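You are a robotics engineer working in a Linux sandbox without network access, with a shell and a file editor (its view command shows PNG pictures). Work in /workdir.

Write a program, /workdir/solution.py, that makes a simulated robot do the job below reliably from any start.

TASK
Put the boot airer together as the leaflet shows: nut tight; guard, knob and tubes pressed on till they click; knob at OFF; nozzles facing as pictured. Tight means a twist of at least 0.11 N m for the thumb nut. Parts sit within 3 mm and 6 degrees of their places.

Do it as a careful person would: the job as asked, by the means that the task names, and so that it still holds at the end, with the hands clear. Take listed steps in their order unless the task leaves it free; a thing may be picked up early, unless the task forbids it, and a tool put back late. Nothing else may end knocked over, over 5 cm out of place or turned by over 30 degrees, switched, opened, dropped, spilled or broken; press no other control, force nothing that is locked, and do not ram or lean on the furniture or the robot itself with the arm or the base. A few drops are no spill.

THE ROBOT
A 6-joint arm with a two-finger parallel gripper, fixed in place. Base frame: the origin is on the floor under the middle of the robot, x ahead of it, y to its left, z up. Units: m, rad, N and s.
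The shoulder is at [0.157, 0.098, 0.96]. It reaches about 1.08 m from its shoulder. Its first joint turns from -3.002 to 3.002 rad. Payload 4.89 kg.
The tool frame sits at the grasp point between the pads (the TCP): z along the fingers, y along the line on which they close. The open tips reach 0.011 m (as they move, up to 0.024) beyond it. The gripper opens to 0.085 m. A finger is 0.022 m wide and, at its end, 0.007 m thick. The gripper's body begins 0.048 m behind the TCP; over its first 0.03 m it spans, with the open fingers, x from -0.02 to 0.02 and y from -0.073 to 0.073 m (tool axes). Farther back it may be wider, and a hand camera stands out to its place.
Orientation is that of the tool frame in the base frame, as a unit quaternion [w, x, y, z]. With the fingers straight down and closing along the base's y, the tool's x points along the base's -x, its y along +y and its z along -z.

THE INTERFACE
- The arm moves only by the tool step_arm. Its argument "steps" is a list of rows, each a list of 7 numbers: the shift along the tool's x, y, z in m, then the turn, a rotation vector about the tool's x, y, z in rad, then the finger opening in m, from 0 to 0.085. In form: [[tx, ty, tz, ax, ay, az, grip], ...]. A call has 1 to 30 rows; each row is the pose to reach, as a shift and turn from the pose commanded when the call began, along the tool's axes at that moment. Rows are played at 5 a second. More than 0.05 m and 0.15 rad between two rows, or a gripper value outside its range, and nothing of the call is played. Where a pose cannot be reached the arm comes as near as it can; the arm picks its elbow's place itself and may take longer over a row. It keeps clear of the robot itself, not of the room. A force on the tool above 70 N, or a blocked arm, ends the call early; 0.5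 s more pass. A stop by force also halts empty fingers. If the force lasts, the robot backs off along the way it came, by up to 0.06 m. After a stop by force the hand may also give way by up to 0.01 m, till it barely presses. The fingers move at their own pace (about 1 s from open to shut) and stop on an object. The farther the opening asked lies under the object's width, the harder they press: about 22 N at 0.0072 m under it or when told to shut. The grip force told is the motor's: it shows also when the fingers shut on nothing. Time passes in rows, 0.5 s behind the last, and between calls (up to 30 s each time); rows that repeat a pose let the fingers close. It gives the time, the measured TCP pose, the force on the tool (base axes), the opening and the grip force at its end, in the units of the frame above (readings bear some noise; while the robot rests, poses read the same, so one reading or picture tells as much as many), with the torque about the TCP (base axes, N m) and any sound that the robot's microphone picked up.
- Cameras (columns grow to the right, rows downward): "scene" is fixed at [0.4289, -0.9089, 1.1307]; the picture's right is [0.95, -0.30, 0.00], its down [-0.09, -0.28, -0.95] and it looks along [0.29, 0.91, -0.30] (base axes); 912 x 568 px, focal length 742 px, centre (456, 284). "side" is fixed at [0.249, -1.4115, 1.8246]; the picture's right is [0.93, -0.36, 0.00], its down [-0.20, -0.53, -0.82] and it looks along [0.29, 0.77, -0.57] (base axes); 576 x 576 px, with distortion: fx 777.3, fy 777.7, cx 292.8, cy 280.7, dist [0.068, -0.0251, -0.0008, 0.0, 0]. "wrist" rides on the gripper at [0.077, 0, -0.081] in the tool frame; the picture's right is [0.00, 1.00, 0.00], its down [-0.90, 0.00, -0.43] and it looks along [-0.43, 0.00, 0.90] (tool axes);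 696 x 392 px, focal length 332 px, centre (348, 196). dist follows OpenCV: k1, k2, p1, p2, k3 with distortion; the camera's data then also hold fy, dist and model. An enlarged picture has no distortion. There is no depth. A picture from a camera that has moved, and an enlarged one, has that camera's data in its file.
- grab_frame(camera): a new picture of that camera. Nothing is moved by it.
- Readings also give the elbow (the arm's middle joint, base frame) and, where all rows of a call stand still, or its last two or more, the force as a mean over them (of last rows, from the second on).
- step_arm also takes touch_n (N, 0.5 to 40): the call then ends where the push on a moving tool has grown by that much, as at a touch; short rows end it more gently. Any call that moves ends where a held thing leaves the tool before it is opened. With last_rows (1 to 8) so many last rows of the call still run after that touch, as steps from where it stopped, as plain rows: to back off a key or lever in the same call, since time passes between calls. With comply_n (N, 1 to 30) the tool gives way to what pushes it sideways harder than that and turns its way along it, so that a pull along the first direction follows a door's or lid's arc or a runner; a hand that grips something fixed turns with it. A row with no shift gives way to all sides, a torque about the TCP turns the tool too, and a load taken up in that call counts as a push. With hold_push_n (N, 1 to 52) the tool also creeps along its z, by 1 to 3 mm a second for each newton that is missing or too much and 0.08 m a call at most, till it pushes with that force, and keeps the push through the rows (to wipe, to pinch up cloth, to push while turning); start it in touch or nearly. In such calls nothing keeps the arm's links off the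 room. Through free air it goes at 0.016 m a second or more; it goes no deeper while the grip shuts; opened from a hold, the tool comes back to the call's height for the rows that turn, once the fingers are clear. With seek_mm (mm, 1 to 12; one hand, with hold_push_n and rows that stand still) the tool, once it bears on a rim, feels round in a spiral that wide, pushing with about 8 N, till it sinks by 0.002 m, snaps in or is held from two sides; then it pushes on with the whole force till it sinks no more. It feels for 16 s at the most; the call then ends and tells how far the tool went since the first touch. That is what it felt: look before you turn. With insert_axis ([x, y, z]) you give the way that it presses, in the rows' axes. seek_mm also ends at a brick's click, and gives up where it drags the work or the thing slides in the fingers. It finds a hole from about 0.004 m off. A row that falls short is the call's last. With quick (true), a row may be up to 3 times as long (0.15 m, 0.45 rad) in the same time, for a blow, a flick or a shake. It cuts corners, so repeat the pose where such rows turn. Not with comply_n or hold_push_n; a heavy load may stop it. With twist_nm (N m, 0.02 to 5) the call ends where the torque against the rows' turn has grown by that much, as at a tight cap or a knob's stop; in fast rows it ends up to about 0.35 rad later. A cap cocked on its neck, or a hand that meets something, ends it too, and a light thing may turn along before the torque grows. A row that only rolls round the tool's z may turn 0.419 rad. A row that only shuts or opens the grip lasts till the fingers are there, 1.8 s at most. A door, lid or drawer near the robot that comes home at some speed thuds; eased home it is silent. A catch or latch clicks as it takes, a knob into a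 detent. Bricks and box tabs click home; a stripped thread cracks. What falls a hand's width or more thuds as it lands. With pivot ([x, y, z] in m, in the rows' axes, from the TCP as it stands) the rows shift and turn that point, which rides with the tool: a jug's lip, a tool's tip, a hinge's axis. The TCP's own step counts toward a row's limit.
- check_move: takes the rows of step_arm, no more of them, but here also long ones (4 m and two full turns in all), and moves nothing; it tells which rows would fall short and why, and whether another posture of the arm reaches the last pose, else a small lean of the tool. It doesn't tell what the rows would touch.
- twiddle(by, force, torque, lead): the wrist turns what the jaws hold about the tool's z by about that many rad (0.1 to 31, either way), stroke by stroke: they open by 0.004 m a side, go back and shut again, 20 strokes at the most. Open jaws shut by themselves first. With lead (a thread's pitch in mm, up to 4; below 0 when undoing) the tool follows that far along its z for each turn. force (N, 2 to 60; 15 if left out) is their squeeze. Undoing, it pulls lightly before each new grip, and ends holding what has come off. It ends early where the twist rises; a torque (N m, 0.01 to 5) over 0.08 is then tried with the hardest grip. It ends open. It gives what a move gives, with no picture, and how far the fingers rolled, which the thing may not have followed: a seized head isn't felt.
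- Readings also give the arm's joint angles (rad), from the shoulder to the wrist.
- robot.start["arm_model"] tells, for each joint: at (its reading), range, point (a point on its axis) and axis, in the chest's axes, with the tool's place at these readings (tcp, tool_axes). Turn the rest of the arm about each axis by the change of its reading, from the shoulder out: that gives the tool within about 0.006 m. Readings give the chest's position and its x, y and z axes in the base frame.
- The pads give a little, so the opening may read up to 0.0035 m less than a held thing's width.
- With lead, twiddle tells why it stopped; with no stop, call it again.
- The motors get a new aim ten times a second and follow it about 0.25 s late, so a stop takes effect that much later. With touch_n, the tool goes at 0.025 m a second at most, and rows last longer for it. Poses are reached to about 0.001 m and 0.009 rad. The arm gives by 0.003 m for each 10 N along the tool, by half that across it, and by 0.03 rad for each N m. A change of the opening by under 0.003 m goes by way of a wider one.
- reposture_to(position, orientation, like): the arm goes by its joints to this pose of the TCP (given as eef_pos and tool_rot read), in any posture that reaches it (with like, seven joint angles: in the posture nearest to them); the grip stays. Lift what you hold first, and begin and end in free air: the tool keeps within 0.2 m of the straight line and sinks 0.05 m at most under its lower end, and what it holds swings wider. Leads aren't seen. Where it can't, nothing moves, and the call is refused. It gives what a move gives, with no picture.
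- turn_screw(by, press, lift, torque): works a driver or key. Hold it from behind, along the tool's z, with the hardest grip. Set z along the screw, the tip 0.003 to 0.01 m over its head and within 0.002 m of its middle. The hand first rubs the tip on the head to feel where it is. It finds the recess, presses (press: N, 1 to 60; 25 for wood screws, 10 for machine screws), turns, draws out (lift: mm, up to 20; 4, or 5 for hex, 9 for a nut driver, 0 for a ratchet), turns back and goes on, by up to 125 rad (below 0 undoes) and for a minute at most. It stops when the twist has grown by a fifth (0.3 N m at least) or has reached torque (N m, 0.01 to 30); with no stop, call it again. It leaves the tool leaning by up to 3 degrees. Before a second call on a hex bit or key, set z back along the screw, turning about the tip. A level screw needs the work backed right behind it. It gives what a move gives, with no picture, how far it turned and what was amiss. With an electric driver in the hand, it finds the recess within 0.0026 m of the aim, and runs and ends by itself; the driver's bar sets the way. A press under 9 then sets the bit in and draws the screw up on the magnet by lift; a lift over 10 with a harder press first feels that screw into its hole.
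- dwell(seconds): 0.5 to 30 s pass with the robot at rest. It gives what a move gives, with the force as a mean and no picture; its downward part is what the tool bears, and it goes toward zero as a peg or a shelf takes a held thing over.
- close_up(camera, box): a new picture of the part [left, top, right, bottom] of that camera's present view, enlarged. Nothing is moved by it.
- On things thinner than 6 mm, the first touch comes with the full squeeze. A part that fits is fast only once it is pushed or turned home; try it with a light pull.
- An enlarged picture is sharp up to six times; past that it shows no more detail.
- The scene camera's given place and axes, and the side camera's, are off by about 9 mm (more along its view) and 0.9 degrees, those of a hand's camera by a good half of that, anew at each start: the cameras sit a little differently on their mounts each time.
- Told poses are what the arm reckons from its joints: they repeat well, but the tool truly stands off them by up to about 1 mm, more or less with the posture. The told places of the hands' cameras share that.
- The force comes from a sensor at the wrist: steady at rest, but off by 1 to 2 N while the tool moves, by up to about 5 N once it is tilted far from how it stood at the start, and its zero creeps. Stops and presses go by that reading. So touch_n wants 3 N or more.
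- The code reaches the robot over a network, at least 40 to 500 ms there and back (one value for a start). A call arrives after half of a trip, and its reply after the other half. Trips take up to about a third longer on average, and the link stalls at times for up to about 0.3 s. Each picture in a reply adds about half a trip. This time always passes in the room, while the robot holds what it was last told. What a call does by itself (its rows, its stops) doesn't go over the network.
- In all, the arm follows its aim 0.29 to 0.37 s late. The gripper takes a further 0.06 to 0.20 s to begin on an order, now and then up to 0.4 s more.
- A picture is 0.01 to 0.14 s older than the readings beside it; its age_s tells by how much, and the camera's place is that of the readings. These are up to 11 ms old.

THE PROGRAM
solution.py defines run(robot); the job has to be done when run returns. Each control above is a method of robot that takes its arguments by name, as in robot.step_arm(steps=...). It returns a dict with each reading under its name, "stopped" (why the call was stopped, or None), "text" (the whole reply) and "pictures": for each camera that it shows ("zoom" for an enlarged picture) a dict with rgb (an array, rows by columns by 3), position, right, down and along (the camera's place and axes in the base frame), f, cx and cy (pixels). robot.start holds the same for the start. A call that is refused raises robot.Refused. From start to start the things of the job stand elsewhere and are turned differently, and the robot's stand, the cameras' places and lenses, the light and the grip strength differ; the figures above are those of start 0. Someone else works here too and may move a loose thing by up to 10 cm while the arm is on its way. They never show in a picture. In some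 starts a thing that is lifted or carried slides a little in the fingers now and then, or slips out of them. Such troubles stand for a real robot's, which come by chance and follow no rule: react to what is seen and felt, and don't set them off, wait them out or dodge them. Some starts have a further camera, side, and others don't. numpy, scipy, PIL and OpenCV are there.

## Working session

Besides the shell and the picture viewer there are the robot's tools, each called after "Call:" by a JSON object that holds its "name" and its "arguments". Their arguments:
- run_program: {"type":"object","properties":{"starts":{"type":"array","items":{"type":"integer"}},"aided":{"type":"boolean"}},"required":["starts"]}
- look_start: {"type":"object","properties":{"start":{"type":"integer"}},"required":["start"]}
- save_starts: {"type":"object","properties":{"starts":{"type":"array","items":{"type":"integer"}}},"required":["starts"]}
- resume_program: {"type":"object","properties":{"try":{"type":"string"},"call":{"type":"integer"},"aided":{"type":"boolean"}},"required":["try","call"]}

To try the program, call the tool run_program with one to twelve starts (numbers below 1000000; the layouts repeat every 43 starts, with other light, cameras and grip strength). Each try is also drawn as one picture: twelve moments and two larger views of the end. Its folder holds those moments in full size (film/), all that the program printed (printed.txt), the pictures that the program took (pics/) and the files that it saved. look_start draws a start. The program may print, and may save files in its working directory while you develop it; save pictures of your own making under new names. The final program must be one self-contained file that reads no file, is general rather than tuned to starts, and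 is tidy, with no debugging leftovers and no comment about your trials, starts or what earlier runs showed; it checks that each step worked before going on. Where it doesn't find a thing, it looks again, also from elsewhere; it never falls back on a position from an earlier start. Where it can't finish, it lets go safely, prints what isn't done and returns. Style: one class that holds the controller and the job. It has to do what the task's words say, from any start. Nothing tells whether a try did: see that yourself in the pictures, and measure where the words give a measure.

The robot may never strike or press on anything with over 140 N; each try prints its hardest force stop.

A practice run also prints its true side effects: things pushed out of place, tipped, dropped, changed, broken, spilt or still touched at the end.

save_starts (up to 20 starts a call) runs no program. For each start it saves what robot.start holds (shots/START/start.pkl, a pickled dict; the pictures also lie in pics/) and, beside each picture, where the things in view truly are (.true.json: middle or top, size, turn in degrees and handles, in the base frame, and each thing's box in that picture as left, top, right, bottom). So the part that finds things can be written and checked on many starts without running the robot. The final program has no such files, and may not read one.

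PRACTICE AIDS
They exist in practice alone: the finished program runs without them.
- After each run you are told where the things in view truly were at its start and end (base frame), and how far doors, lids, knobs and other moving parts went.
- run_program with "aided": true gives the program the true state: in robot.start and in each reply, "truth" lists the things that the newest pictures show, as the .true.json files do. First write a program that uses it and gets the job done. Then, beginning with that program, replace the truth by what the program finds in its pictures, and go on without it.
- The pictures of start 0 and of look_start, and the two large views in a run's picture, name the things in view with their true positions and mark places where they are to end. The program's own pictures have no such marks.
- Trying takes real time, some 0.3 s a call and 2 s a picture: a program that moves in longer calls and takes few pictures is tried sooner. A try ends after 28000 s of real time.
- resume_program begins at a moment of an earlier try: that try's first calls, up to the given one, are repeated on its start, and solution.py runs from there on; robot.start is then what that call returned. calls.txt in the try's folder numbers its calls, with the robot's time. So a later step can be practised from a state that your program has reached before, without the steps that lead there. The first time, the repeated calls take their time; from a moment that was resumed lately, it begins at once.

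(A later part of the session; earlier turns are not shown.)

```bash
cd /workdir; cat dev/build.sh; wc -l dev/p*.py; cat dev/p1_geo.py
```

```text
#!/bin/bash
cd /workdir && cat dev/p[0-9]_*.py > solution.py && python3 -m py_compile solution.py && wc -l solution.py
  413 dev/p1_geo.py
  391 dev/p2_see.py
  229 dev/p3_move.py
  357 dev/p4_job.py
 1390 total
"""Assembles the boot airer: finds each part with the hand camera, fits it and checks it."""
from functools import lru_cache
from itertools import product, takewhile

import cv2
import numpy as np
from scipy.optimize import least_squares
from scipy.spatial import ConvexHull
from scipy.spatial.transform import Rotation

MM = 0.001
DEG = np.pi / 180
X, Y, Z = np.eye(3)


class Record:
    """A plain bundle of named values."""

    def __init__(self, **values):
        vars(self).update(values)


# ---------------------------------------------------------------------- poses

def shift(*xyz):
    pose = np.eye(4)
    pose[:3, 3] = np.ravel(xyz)
    return pose


def turn(rotvec):
    pose = np.eye(4)
    pose[:3, :3] = cv2.Rodrigues(np.asarray(rotvec, float))[0]
    return pose


def inv(pose):
    return np.linalg.inv(pose)


def apply(pose, points):
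    return np.asarray(points) @ pose[:3, :3].T + pose[:3, 3]


def rotvec(pose):
    return Rotation.from_matrix(pose[:3, :3]).as_rotvec()


def about(point, vector):
    return shift(point) @ turn(vector) @ shift(-np.asarray(point))


def norm(vector):
    return np.linalg.norm(vector, axis=-1)


def unit(vector):
    return vector / (norm(vector)[..., None] + 1e-12)


def angle(a, b):
    return np.arctan2(norm(np.cross(a, b)), np.dot(a, b))


def swing(a, b):
    """The shortest turn that takes direction a to direction b."""
    return unit(np.cross(a, b)) * angle(a, b)


def line(start, end, step=0.045, turn_step=0.13):
    """Evenly spaced poses from just after start up to end."""
    way, spin = end[:3, 3] - start[:3, 3], rotvec(inv(start) @ end)
    count = int(max(norm(way) / step, norm(spin) / turn_step)) + 1
    return [shift(way * t) @ start @ turn(spin * t) for t in np.arange(1, count + 1) / count]


def wrap(value, period=2 * np.pi):
    return (value + period / 2) % period - period / 2


def ramp(value, zero, one):
    return np.clip((value - zero) / (one - zero), 0, 1)


DOWN = turn(Y * np.pi)


# --------------------------------------------- convex solids (arguments in mm)

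def circle(radius, z, count=48, at=(0, 0)):
    a = np.arange(count) * 2 * np.pi / count
    return np.c_[at[0] + radius * np.cos(a), at[1] + radius * np.sin(a), np.full(count, z)] * MM


def bounded(points, planes):
    return Record(points=points, planes=planes, bounds=np.array([points.min(0), points.max(0)]))


def solid(points):
    """A convex body: its corners and its largest faces."""
    hull = ConvexHull(points)
    a, b, c = points[hull.simplices].transpose(1, 0, 2)
    planes, face = np.unique(hull.equations.round(6), axis=0, return_inverse=True)
    area = np.bincount(face.ravel(), norm(np.cross(b - a, c - a)))
    return bounded(points[hull.vertices], planes[np.argsort(-area)[:50]])


def drum(*profile, at=(0, 0)):
    return solid(np.vstack([circle(radius, z, at=at) for radius, z in profile]))


def box(xs, ys, zs, pose=np.eye(4)):
    return solid(apply(pose, np.array(list(product(xs, ys, zs))) * MM))


def slab(outline, half, rounding):
    """An (x, z) outline drawn out along y and swollen by its edge radius."""
    ball = np.vstack([circle(rounding * np.cos(a), rounding * np.sin(a), 16)
                      for a in np.linspace(-90, 90, 7) * DEG])[:, [0, 2, 1]]
    core = np.array([(x, y, z) for x, z in outline for y in (-half, half)]) * MM
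    return solid((core[:, None] + ball).reshape(-1, 3))


def moved(pose, bodies):
    return [bounded(apply(pose, body.points), body.planes @ inv(pose)) for body in bodies]


def skin(bodies, step, margin):
    """Small balls (x, y, z, radius) spread over the bodies' faces."""
    points = []
    for body in bodies:
        for corners in body.points[ConvexHull(body.points).simplices]:
            n = int(norm(corners - np.roll(corners, 1, 0)).max() / (step * MM)) + 1
            points += [np.array([(i, j, n - i - j) for i in range(n + 1)
                                 for j in range(n + 1 - i)]) @ corners / n]
    points = np.vstack([body.points for body in bodies] + points)
    points = points[np.unique((points / (step * MM)).round(), axis=0, return_index=True)[1]]
    return np.c_[points, np.full(len(points), margin * MM)]


def gap(balls, bodies, enough=0.03):
    """The least distance from the balls to the bodies, counted up to enough."""
    low, high = balls[:, :3] - balls[:, 3:], balls[:, :3] + balls[:, 3:]
    bounds = np.array([body.bounds for body in bodies])
    apart = np.maximum(bounds[:, 0] - high.max(0), low.min(0) - bounds[:, 1]).max(1)
    for i in np.flatnonzero(apart < enough):
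        near = balls[np.maximum(bounds[i, 0] - high, low - bounds[i, 1]).max(1) < enough]
        if len(near):
            planes = bodies[i].planes
            distance = (near[:, :3] @ planes[:, :3].T + planes[:, 3]).max(1) - near[:, 3]
            enough = min(enough, distance.min())
    return enough


def crossing(bodies, eye, points, grow=0.0):
    """Where the sight line to each point enters each body (1 at the point, inf for a miss)."""
    planes = np.vstack([body.planes for body in bodies]).astype(np.float32)
    first = np.cumsum([0] + [len(body.planes) for body in bodies[:-1]])
    slope = (points - eye).astype(np.float32) @ planes[:, :3].T + 1e-12
    t = (grow - planes[:, :3] @ eye - planes[:, 3]).astype(np.float32) / slope
    enter = np.maximum.reduceat(np.where(slope < 0, t, 0), first, axis=1)
    leave = np.minimum.reduceat(np.where(slope > 0, t, np.inf), first, axis=1)
    return np.where(enter < leave, enter, np.inf)


# ------- marks: rows of (point, direction toward the brighter side, face normal)

def rim(radius, z, bright, count=32):
    """A circular edge on a top face; bright is +1 if it is lighter outside, else -1."""
    return np.c_[circle(radius, z, count), bright * unit(circle(1, 0, count)), np.tile(Z, (count, 1))]


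def stripe(centre, along, across, length, width, bright, count=3):
    """The outline of a printed bar on the face whose normal is along x across."""
    sides = [(along * length * u + across * s * width / 2, across * s)
             for u in np.linspace(-0.36, 0.36, count) for s in (-1, 1)]
    ends = [(along * s * length / 2, along * s) for s in (-1, 1)]
    return np.array([np.r_[(centre + spot) * MM, out * bright, np.cross(along, across)]
                     for spot, out in sides + ends])


# ---------------------------------------------------------------------- parts

RED, BLUE, ORANGE, BRASS, GREY, BLACK, WHITE = range(7)
HUES = {RED: ((-25, -15, 11, 16), 0.3), BLUE: ((185, 200, 240, 255), 0.22),
        ORANGE: ((10, 15, 26.5, 29), 0.35), BRASS: ((35, 38, 60, 75), 0.42)}
SHADES = {GREY: (-1, 0, 0.7, 0.85), BLACK: (-1, 0, 0.36, 0.48), WHITE: (0.55, 0.7, 9, 10)}


def kind(name, colours, bodies, marks, period=0, reversible=False, lying=()):
    """A sort of part. period: the turn (degrees) after which it looks the same, 0 if round."""
    points = np.vstack([body.points for body in bodies])
    height = points[:, 2].max()
    rests = [turn(X * tilt * DEG) @ shift(0, 0, -height / 2) for tilt in (0, *lying)]
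    rests = [shift(0, 0, -apply(rest, points)[:, 2].min()) @ rest for rest in rests]
    marks = np.vstack(marks)
    if reversible:
        marks = np.vstack([marks, marks * np.tile([1, -1, -1], 3) + np.eye(9)[2] * height])
    cloud = np.random.default_rng(0).uniform(points.min(0) - 0.01, points.max(0) + 0.01, (6000, 3))
    depth = np.min([(cloud @ body.planes[:, :3].T + body.planes[:, 3]).max(1) for body in bodies], 0)
    inside, outside = (cloud[np.abs(depth - middle) < 0.003][:100] for middle in (-0.003, 0.007))
    return Record(name=name, colours=colours, bodies=bodies, marks=marks, points=points,
                  inside=inside, outside=outside, skin=skin(bodies, 6, 0),
                  height=height, middle=Z * height / 2, size=norm(points - Z * height / 2).max(),
                  period=period * DEG, reversible=reversible, rests=rests)


def tube(name, length):
    return kind(name, [GREY], [drum((15.4, 0), (16, 0.6), (16, length - 0.6), (15.4, length))],
                [rim(13.1, length, 1, 48)], reversible=True, lying=[90])


STUB = [drum((11, 0), (12.4, 1.5), (12.4, 18)), drum((17.3, 18), (17.3, 26), (15.5, 28))]
FAN = kind("fan wheel", [BLUE],
           [drum((10, 0), (10, 18))]
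           + [box((9, 23.7), (-0.7, 0.7), (-5.2, 5.2),
                  turn(Z * k * 45 * DEG) @ shift(0, 0, 6 * MM) @ turn(X * 30 * DEG))
              for k in range(8)],
           [rim(9.7, 18, -1), rim(5.5, 18, 1)], period=45)
NUT = kind("thumb nut", [BRASS], [drum((12, 0), (12, 11))],
           [rim(11.8, 11, -1), rim(5.3, 11, 1)], reversible=True, lying=[90])
GUARD = kind("fan guard", [GREY], [drum((30, 0), (30, 50))],
             [rim(26.9, 50, 1, 48)], lying=[90])
FILTER = kind("air filter", [WHITE, BLACK], [drum((25, 0), (26, 1), (26, 15), (25, 16))],
              [rim(23, 16.2, -1, 48)])
KNOB = kind("timer knob", [BLACK], [drum((17, 0), (17, 16), (15, 18))],
            [rim(15, 18, -1), stripe((8.6, 0, 18.4), X, Y, 13.2, 3.3, -1, 9)], period=360)
SEAL = kind("seal ring", [RED], [drum((18.5, 0), (19.5, 1), (19.5, 5), (18.5, 6))],
            [rim(18.5, 6, -1), rim(14, 6, 1)], reversible=True)
SHORT, LONG = tube("short tube", 80), tube("long tube", 125)
COLLAR = kind("drip collar", [BLUE], [drum((27, 0), (29.3, 2), (29.4, 13)), drum((20, 0), (20, 16))],
              [rim(26.8, 13, 1), rim(20, 16, -1), rim(17.3, 16, 1)])
BOOT = kind("boot nozzle", [ORANGE],
            STUB + [slab([(12.6, 31), (12.6, 47), (11.5, 51), (8.5, 54), (4.5, 55), (-42.6, 55),
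                          (-42.6, 47.5), (-40.5, 44.5), (-15.5, 31)], 12, 3)],
            [stripe((x, 0, 58.2), Y, -X, 18, 2.6, 1) for x in (-16, -23, -30, -37)],
            period=360, lying=[94, -94])
MITTEN = kind("mitten nozzle", [ORANGE],
              STUB + [slab([(s * x, z) for s in (-1, 1) for x, z in
                            [(14, 31), (21.8, 48), (22.2, 52), (20.1, 63), (18, 69.5), (13.5, 73.5),
                             (9, 75)]], 6, 3)],
              [stripe((x, s * 9.2, 55), Z, s * X, 26, 2.4, 1) for x in (-12, -4, 4, 12) for s in (-1, 1)],
              period=180, lying=[99])
LEAFLET = kind("leaflet", [WHITE], [box((0, 3), (-210, 210), (0, 297), turn(Y * 30 * DEG))],
               [np.zeros((0, 9))], period=360)
STOCK = [(GUARD, 1), (LONG, 2), (SHORT, 2), (BOOT, 2), (MITTEN, 2), (COLLAR, 2), (FILTER, 1),
         (FAN, 1), (SEAL, 4), (KNOB, 1), (NUT, 1)]

# The heater base: x toward its back, y to its left, z up from the work board (mm).
DECK = 54
MOTOR, SPINDLE = (-40, 40), (-45, -52)
MITTEN_SPIGOTS, BOOT_SPIGOTS = [(-20, 128), (-20, -128)], [(50, 62), (50, -62)]
SPIGOTS = MITTEN_SPIGOTS + BOOT_SPIGOTS
HOLES = np.array([(*at, 78) for at in SPIGOTS]) * MM
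HEATER = ([box((-90, 90), (-160, 160), (0, DECK)), drum((27, DECK), (27, 60), at=MOTOR),
           drum((4, 60), (4, 86), at=MOTOR), drum((3, DECK), (3, 66), at=SPINDLE)]
          + [drum((12.5, DECK), (12.5, 78), at=at) for at in SPIGOTS])

# The work board that carries the base, with its stands and holders, and the bench under it.
BENCH = -10
SEAL_STANDS = [drum((16.5, 0), (16.5, 8), at=(-212, y)) for y in (-310, -235, 235, 310)]
BOARD = ([box((-260, 110), (-450, 450), (BENCH, 0))] + SEAL_STANDS
         + [drum((19, 0), (19, 16), at=(-88, y)) for y in (-320, -235, 235, 320)]
         + [drum((12.5, 0), (12.5, 16), at=(38, y)) for y in (-310, -235, 235, 310)])
PATCHES = [(-170, y) for y in (0, 60, -60, 120, -120)] + list(product((-160, -20), (-390, 390)))
LEAFLET_STAND = [solid(np.vstack([LEAFLET.points, LEAFLET.points * [1, 1, 0]])),
                 box((0, 160), (-235, 235), (-6, -2))]
LEAFLET_ZONE = [slab([(135, 0), (330, 0), (275, 250), (330, 250)], 330, 5)]
ROOM = [box((-285, 600), (-590, 620), (-60, BENCH)), box((-900, 600), (620, 700), (-700, 900))]

# The space over the board that is searched for parts.
CELL, CORNER, GRID = 0.004, np.array([-0.31, -0.6, -0.01]), (165, 304, 35)

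# Camera stops over the board: (eye, target, roll of the hand in degrees).
CALIBRATION = [(eye, (0, 0, 0.07), yaw) for eye, yaw in
               [((-0.05, 0.24, 0.36), -80), ((-0.06, -0.02, 0.40), -80), ((0.02, 0, 0.36), 0),
                ((-0.06, 0.02, 0.40), 80), ((-0.05, -0.24, 0.36), 80)]]
SURVEY = ([((-0.04, y, 0.42), (0.10, 0.95 * y, 0), 0) for y in np.linspace(-0.48, 0.48, 5)]
          + [((-0.28, y, 0.40), (-0.13, 0.95 * y, 0), 0) for y in np.linspace(0.48, -0.48, 5)])


# ---------------------------------------------------------- the leaflet's steps

def pinch(width, height, depth, floor=2, spins=range(0, 360, 15), lean=30, aside=(0, 0), slacks=(14, 7),
          cost=0):
    """A way to hold a part (mm, degrees).

    The pads meet it at this height and the tips reach depth farther, but never under floor.
    spins: the hand's turns about the part's axis. lean: its greatest lean off that axis.
    slacks: how much wider than the part the fingers come in.
    """
    return Record(width=width * MM, height=height, depth=depth, floor=floor, spins=spins, aside=aside,
                  leans=range(-lean, lean + 1, 10), slacks=slacks, cost=cost)


PINCHES = {
    FAN: [pinch(47, 7, 4.5, spins=range(0, 360, 45)), pinch(19.5, 16, 3.5, 12.5, lean=0, cost=6)],
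    NUT: [pinch(23.5, 7, 5, lean=20)],
    GUARD: [pinch(59.5, 38, 10, lean=40)],
    KNOB: [pinch(33.5, 10, 7, spins=np.arange(11.25, 360, 22.5), lean=40)],
    FILTER: [pinch(52, 12, 3.3, 8.7, lean=20)],
    SEAL: [pinch(12, 4.5, 2.3, lean=10, aside=(0, 13.2), slacks=[7.5])],
    SHORT: [pinch(32, 64 - 16 * n, 8, lean=90, cost=1.6 * n) for n in range(3)],
    LONG: [pinch(32, 109 - 16 * n, 8, lean=90, cost=1.6 * n) for n in range(4)],
    COLLAR: [pinch(58, 8, 5.5)],
    MITTEN: [pinch(18, 60, 10, spins=[0, 180], lean=50), pinch(50.5, 51, 7, spins=[90, 270], lean=90, cost=4)],
    BOOT: [pinch(30, 47, 8, spins=[90 - 90 * s], lean=50, aside=(-5 * s, 0)) for s in (1, -1)]
    + [pinch(61, 47, 7, spins=[90 * s], lean=90, aside=(0, 15 * s), cost=4) for s in (1, -1)]}


def step(kind, spots, seat, mouth, release=None, yaws=None, clicks=False):
    """Parts of a kind go on at the spots.

    Heights of a part's underside (mm): where it sits, where it first meets its mate, and where the
    hand lets it go. yaws: the ways that it may face (degrees), if that matters.
    """
    return Record(kind=kind, spots=spots, seat=seat * MM, mouth=mouth * MM, hover=(max(mouth, 78) + 14) * MM,
                  release=(release or seat) * MM, yaws=yaws, clicks=clicks)


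PITCH, TIGHT = 1.25 * MM, 0.16
AWKWARD = 14
STEPS = [step(FAN, [MOTOR], 60, 86),
         step(NUT, [MOTOR], 78, 86, release=84),
         step(GUARD, [MOTOR], DECK, 86, clicks=True),
         step(KNOB, [SPINDLE], DECK, 66, yaws=[0], clicks=True),
         step(FILTER, [MOTOR], 97, 104),
         step(SEAL, SPIGOTS, DECK, 78, release=77),
         step(SHORT, MITTEN_SPIGOTS, 60, 78, clicks=True),
         step(LONG, BOOT_SPIGOTS, 60, 78, clicks=True),
         step(COLLAR, BOOT_SPIGOTS, 60, 185, release=124),
         step(MITTEN, MITTEN_SPIGOTS, 122, 140, yaws=[90, 270]),
         step(BOOT, BOOT_SPIGOTS, 167, 185, yaws=[0])]


# --------------------------------------------------------------- hand and arm

CAMERA = shift(0.077, 0, -0.0807) @ turn(Y * -25.5 * DEG) @ turn(Z * 90 * DEG)
OPEN, HOVER, SQUEEZE = 0.085, 0.045, 0.008
HOME = np.array([0.5, 0.1, 1.12])


def tip(opening):
    """How far the finger tips reach beyond the TCP."""
    return np.sqrt(0.0567 ** 2 - (opening / 2 - 0.0054) ** 2) - 0.0319


@lru_cache(maxsize=None)
def hand(opening_mm):
    """The hand's solids in the tool frame; the first four are the fingers."""
    y, z = opening_mm / 2, tip(opening_mm * MM) / MM

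    def pair(half, outline):
        return [solid(np.array([(x, s * a, b) for x in (-half, half) for a, b in outline]) * MM)
                for s in (-1, 1)]

    return (pair(11, [(y, z), (y + 7, z), (y, z - 38), (y + 7, z - 38)])
            + pair(8, [(y + 7, z - 5), (y + 14, z - 10), (y + 14, z - 40), (y, z - 40)])
            + pair(14, [(y, z - 38), (y + 14, z - 36), (y + 31, z - 43), (y + 33, z - 52),
                        (68, -76), (63, -98), (10, -98), (y, z - 52)])
            + pair(20, [(y, z - 42), (y + 12, z - 42), (y + 12, z - 54), (20, -80), (6, -70)])
            + [box((-16, 16), (-30, 30), (-48, -105)), drum((39, -98), (39, -160)),
               box((-57, -30), (-20, 20), (-84, -126)), box((30, 80), (-8, 8), (-102, -128)),
               box((-14, 14), (-13, 13), (-35, -2), CAMERA)])


@lru_cache(maxsize=None)
def hand_skin(opening_mm):
    solids = hand(opening_mm)
    return np.vstack([skin(solids[:4], 3.5, 1), skin(solids[4:9], 8, 3), skin(solids[9:], 12, 8)])


SHOULDER = np.array([0.06, 0, 0.96])
UPPER_ARM, FOREARM, SIDESTEP, WRIST_LINK, HAND_LENGTH = 0.425, 0.392, 0.134, 0.1, 0.242


def posture(pose):
    """Swing, upper arm and forearm slopes, and the hand's pitch, cant and roll; None if out of reach."""
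    wrist = apply(pose, -Z * HAND_LENGTH) - SHOULDER
    if norm(wrist[:2]) < 0.27:
        return None
    heading = np.arctan2(wrist[1], wrist[0]) - np.arcsin(SIDESTEP / norm(wrist[:2]))
    back = turn(-Z * heading)
    m = back @ pose @ DOWN
    pitch, cant, roll = np.arctan2(m[0, 2], m[2, 2]), -np.arcsin(m[1, 2]), np.arctan2(m[1, 0], m[1, 1])
    out, _, up = apply(back, wrist) - apply(turn(Y * pitch), X * WRIST_LINK)
    cosine = (out ** 2 + up ** 2 - UPPER_ARM ** 2 - FOREARM ** 2) / (2 * UPPER_ARM * FOREARM)
    if not -0.92 < cosine < 0.97 or abs(cant) > 72 * DEG or abs(roll) > 2.92:
        return None
    bend = np.arccos(cosine)
    upper = np.arctan2(out, up) - np.arctan2(FOREARM * np.sin(bend), UPPER_ARM + FOREARM * cosine)
    if not -1.05 < upper + bend - pitch < 4.6:
        return None
    return np.array([heading, upper, upper + bend, pitch, cant, roll])


def stance(angles):
    """The tool's pose at a posture, and balls that cover the forearm and wrist."""
    heading, upper, fore, pitch, cant, roll = angles
    root = shift(SHOULDER) @ turn(Z * heading)
    elbow = apply(turn(Y * upper), Z * UPPER_ARM)
    first = elbow + apply(turn(Y * fore), Z * FOREARM)
    second = first + Y * SIDESTEP
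    wrist = shift(second) @ turn(Y * pitch) @ shift(X * WRIST_LINK) @ turn(X * cant) @ turn(Z * roll) @ DOWN
    chain = [(elbow, first, 14, 0.05), (first - Y * 0.02, second - Y * 0.04, 5, 0.05),
             (1.2 * second - 0.2 * wrist[:3, 3], wrist[:3, 3], 5, 0.05),
             (wrist[:3, 3], apply(wrist, Z * 0.07), 4, 0.05)]
    balls = np.vstack([np.c_[apply(root, np.linspace(a, b, n)), np.full(n, r)] for a, b, n, r in chain])
    return root @ wrist @ shift(Z * HAND_LENGTH), balls


class Setback(Exception):
    """A step did not work out; it may be tried again."""
```

```bash
cd /workdir; cat dev/p3_move.py
```

```text
    # -------------------------------------------------------------------- motion

    def note(self, reply):
        """Takes in a reply's readings; tells whether the call was stopped."""
        w, *xyz = reply["tool_rot"]
        self.tool = (shift(reply["eef_pos"] + self.bias[:3]) @ turn(self.bias[3:])
                     @ turn(Rotation.from_quat([*xyz, w]).as_rotvec()))
        self.width, self.now = reply["gripper_width"], reply
        self.sounds += str(reply.get("heard") or "")
        if reply["stopped"] or reply.get("heard"): self.log("   ", reply["stopped"], reply.get("heard"), reply["contact_force"])  #DEV
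        return bool(reply["stopped"])

    def play(self, poses, **options):
        """Moves the tool through the poses; tells whether something stopped it."""
        for first in range(0, len(poses), 22):
            steps = [inv(self.tool) @ pose for pose in poses[first:first + 22]]
            rows = [np.r_[step[:3, 3], rotvec(step), self.opening].tolist() for step in steps]
            if self.note(self.robot.step_arm(steps=rows + rows[-1:], **options)):
                return True
        return False

    def glide(self, target, step=0.045, **options):
        return self.play(line(self.tool, target, step), **options)

    def grip(self, opening):
        self.opening = float(np.clip(opening, 0, OPEN))
        self.note(self.robot.step_arm(steps=[[0, 0, 0, 0, 0, 0, self.opening]] * 2))

    @staticmethod
    def cargo(opening, load=None):
        """Balls that cover the hand and what it holds, in the tool frame."""
        balls = hand_skin(round(opening / MM))
        if load is None:
            return balls
        held = load.kind.skin
        return np.vstack([balls, np.c_[apply(load.hold, held[:, :3]), held[:, 3]]])

    @staticmethod
    def leeway(pose, balls, bodies, enough=0.03):
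        """The room that the arm and the tool's balls have at a pose; negative if there is none."""
        angles = posture(pose)
        if angles is None:
            return -1.0
        links = stance(angles)[1]
        if norm(links[:19, :3] - apply(pose @ CAMERA, -Z * 0.02)).min() < 0.09:
            return -1.0
        room = gap(np.c_[apply(pose, balls[:, :3]), balls[:, 3]], bodies, enough)
        return room if room < 0 else gap(links + [0, 0, 0, 0.012], bodies, room)

    def raised(self, pose, balls, level):
        """The pose lifted till all is above a level, and drawn in if that is out of reach."""
        lift = max(0, self.board[2, 3] + level - apply(pose, balls[:, :3])[:, 2].min())
        inward = unit((SHOULDER - pose[:3, 3]) * [1, 1, 0])
        options = [shift(Z * lift + inward * pull) @ pose for pull in np.arange(0, 0.25, 0.01)]
        return next((option for option in options if posture(option) is not None), None)

    def is_clear(self, poses):
        balls, bodies = self.cargo(max(self.width, self.opening), self.load), self.obstacles()
        return all(self.leeway(pose, balls, bodies) > 0 for pose in poses)

    def route(self, target):
        """A way to the target, over everything on the bench unless it is close by; None if there is none."""
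        if len(line(self.tool, target)) < 4 and self.is_clear(line(self.tool, target, 0.01)):
            return line(self.tool, target)
        balls = self.cargo(max(self.width, self.opening), self.load)
        bodies = self.obstacles()
        tight = min(0, *(gap(np.c_[apply(end, balls[:, :3]), balls[:, 3]], bodies)
                         for end in (self.tool, target))) - MM
        for level in np.arange(0.145, 0.36, 0.03):
            up, over = (self.raised(end, balls, level) for end in (self.tool, target))
            if up is None or over is None:
                return None
            fine = [stance(q)[0] for q in np.linspace(posture(up), posture(over), 41)]
            pace = max(max(norm(b[:3, 3] - a[:3, 3]) / 0.045, norm(rotvec(inv(a) @ b)) / 0.13)
                       for a, b in zip(fine, fine[1:]))
            across = [stance(q)[0] for q in np.linspace(posture(up), posture(over), int(40 * pace) + 2)]
            legs = [line(self.tool, up), line(over, target)]
            if (all(self.leeway(pose, balls, bodies) > 0.012 for pose in across[1:-1])
                    and all(self.leeway(pose, balls, bodies) > tight for pose in legs[0] + legs[1])):
                return legs[0] + across[1:] + legs[1]
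        return None

    def travel(self, target):
        way = self.route(target)
        if way is None:
            raise Setback("there is no clear way for the arm")
        if self.play(way) or norm(self.tool[:3, 3] - target[:3, 3]) > 0.015:
            raise Setback("the arm was stopped on its way")

    def look(self, points=None):
        """A picture from the hand camera, enlarged about the given points."""
        box = np.array([(0, 0), self.lens.rgb.shape[1::-1]])
        if points is not None:
            self.lens.pose = self.tool @ CAMERA @ self.mount
            pixels = self.project(self.lens, points)
            wanted = np.clip([pixels.min(0) - 14, pixels.max(0) + 14], *box)
            if np.ptp(wanted, axis=0).min() > 24:
                box = wanted
        reply = self.robot.close_up(camera="wrist", box=box.astype(int).ravel().tolist())
        view = self.as_view(reply["pictures"]["zoom"], self.width)
        self.bias += 0.15 * np.r_[view.tool[:3, 3] - self.tool[:3, 3], rotvec(view.tool @ inv(self.tool))]
        self.shots += 1; view.number = self.shots  #DEV
        if self.shots == 1: self.log(list(reply))  #DEV
        return view

    def gaze(self, eye, target, yaw=0.0):
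        """Brings the camera as near to eye as it can, facing the target; tells whether it could."""
        balls, bodies = self.cargo(OPEN), self.obstacles()
        for share in np.arange(0, 1, 0.04):
            place = eye + share * (HOME - eye) * [1, 1, 0]
            pose = (shift(place) @ turn(swing(-Z, target - place)) @ turn(Z * (yaw - 90) * DEG)
                    @ DOWN @ inv(CAMERA))
            if self.leeway(pose, balls, bodies) > 0.025 and self.route(pose):
                self.travel(pose)
                return True
        return False

    # ------------------------------------------------------------------ planning

    @staticmethod
    @lru_cache(maxsize=None)
    def grasp_pose(style, spin, lean):
        """The tool's pose in the part's frame."""
        lowest = style.height - style.depth * np.cos(lean * DEG) - 11 * abs(np.sin(lean * DEG))
        height = style.height + max(0, style.floor - lowest)
        return (turn(Z * spin * DEG) @ shift(np.array([*style.aside, height]) * MM) @ turn(Y * lean * DEG)
                @ DOWN @ shift(Z * (style.depth * MM - tip(style.width))))

    def seat_pose(self, spot, yaw, height):
        return self.base @ shift(*np.array(spot) * MM, height) @ turn(Z * yaw * DEG)

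    @staticmethod
    def frames(part):
        """The part's own frame, spun level if it is round, and also end for end if that is the same."""
        kind, frames = part.kind, [part.pose]
        if kind.reversible:
            frames.append(part.pose @ about(kind.middle, X * np.pi))
        for frame in frames:
            toward = frame[2, :2] if abs(frame[2, 2]) < 0.997 else frame[0, :2]
            if frame[2, 2] > -0.4:
                yield frame if kind.period else frame @ turn(Z * np.arctan2(toward[1], toward[0]))

    def crowding(self, poses, balls, floors, others):
        """The cost of having little room at these poses; infinite if there is none."""
        room = 0.006
        for pose in poses:
            if self.leeway(pose, balls, floors, MM) < -0.3 * MM:
                return np.inf
            room = self.leeway(pose, balls, others, room)
            if room < 0:
                return np.inf
        return 4 * (1 - room / 0.006) ** 2

    def choose_grasp(self, part, placing, limit=np.inf):
        """The cheapest way to take a part, or None; placing gives a grasp's further cost and its goal."""
        own = [] if part.kind is SEAL else moved(part.pose, part.kind.bodies)
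        floors, others = self.floors() + own, self.clutter(part)
        options = []
        for frame, style in product(self.frames(part), PINCHES[part.kind]):
            for spin, lean in product(style.spins, style.leans):
                tool = frame @ self.grasp_pose(style, spin, lean)
                if tool[2, 2] < -0.55 and abs(tool[2, 1]) < 0.6 and posture(tool) is not None:
                    cost = (style.cost + abs(lean) / 12 + angle(tool[:3, 2], -Z) ** 2 * 4
                            + 4 * abs(tool[2, 1]) + 0.3 * angle(tool[:3, 1], Y)
                            + self.doubt * self.chance.random())
                    options += [(cost + 2 * n, frame, style, spin, lean, style.width + slack * MM)
                                for n, slack in enumerate(style.slacks)]
        best = None
        for cost, frame, style, spin, lean, opening in sorted(options, key=lambda entry: entry[0]):
            if cost >= limit:
                break
            grasp = self.grasp_pose(style, spin, lean)
            cost += self.crowding([frame @ grasp @ shift(-Z * back) for back in (0, 0.02, HOVER)],
                                  self.cargo(opening), floors, others)
            if cost < limit:
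                cost += self.crowding([shift(Z * up) @ frame @ grasp for up in (0.03, 0.06)],
                                      self.cargo(style.width, Record(kind=part.kind, hold=inv(grasp))),
                                      floors[:1], others) / 2
            if cost < limit:
                extra, goal = placing(frame, style, spin, lean, opening)
                if cost + extra < limit:
                    limit = cost + extra
                    best = Record(cost=limit, part=part, frame=frame, grasp=grasp, opening=opening,
                                  width=style.width, goal=goal)
                    best.info = (PINCHES[part.kind].index(style), float(spin), lean, round(opening / MM))  #DEV
        return best

    def plan_fitting(self, part, step, spots, limit=np.inf):
        """A plan to bring a part to one of the spots; its goal is (spot, yaw)."""
        floors, others = self.floors(), self.clutter(part)

        @lru_cache(maxsize=None)
        def trouble(style, spin, lean, opening, spot):
            down, above = (self.seat_pose(spot, 0, height) @ self.grasp_pose(style, spin, lean)
                           for height in (step.release, step.hover + 0.01))
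            return (self.crowding([down, above, down @ shift(-Z * HOVER)], self.cargo(opening), floors, others)
                    + 0.8 * angle(down[:3, 1], Y) + 2 * max(0, -down[2, 0]))

        def placing(_, style, spin, lean, opening):
            return min((trouble(style, (spin + yaw) % 360, lean, opening, spot), (spot, yaw))
                       for spot in spots for yaw in step.yaws or range(0, 360, 15))

        return self.choose_grasp(part, placing, limit)

    def plan_moving(self, part, place):
        """A plan to set a part down at another place; its goal is the part's pose there."""
        floors, others = self.floors(), self.clutter(part)

        def placing(frame, style, spin, lean, opening):
            goal = place @ inv(part.pose) @ frame
            down = shift(Z * MM) @ goal @ self.grasp_pose(style, spin, lean)
            poses = [down, shift(Z * HOVER) @ down, down @ shift(-Z * HOVER)]
            return self.crowding(poses, self.cargo(opening), floors, others), goal

        return self.choose_grasp(part, placing)

    def free_places(self, part):
        """Poses on clear patches of the board for a part that keeps its tilt, its top toward the arm."""
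        middle = apply(part.pose, part.kind.middle)
        bodies = self.clutter(part) + moved(self.base, HEATER) + moved(self.board, SEAL_STANDS)
        for spin, patch in product((0, 50, -50, 100, -100), PATCHES):
            patch = apply(self.board, np.array([*patch, 0]) * MM)
            heading = swing(part.pose[:3, 2] * [1, 1, 0], (SHOULDER - patch) * [1, 1, 0])
            place = shift(patch) @ turn(heading + Z * spin * DEG) @ shift(-middle) @ part.pose
            place[2, 3] += patch[2] - apply(place, part.kind.points)[:, 2].min()
            balls = np.c_[apply(place, part.kind.skin[:, :3]), part.kind.skin[:, 3]]
            if gap(balls, bodies) > 0.018:
                yield place
```

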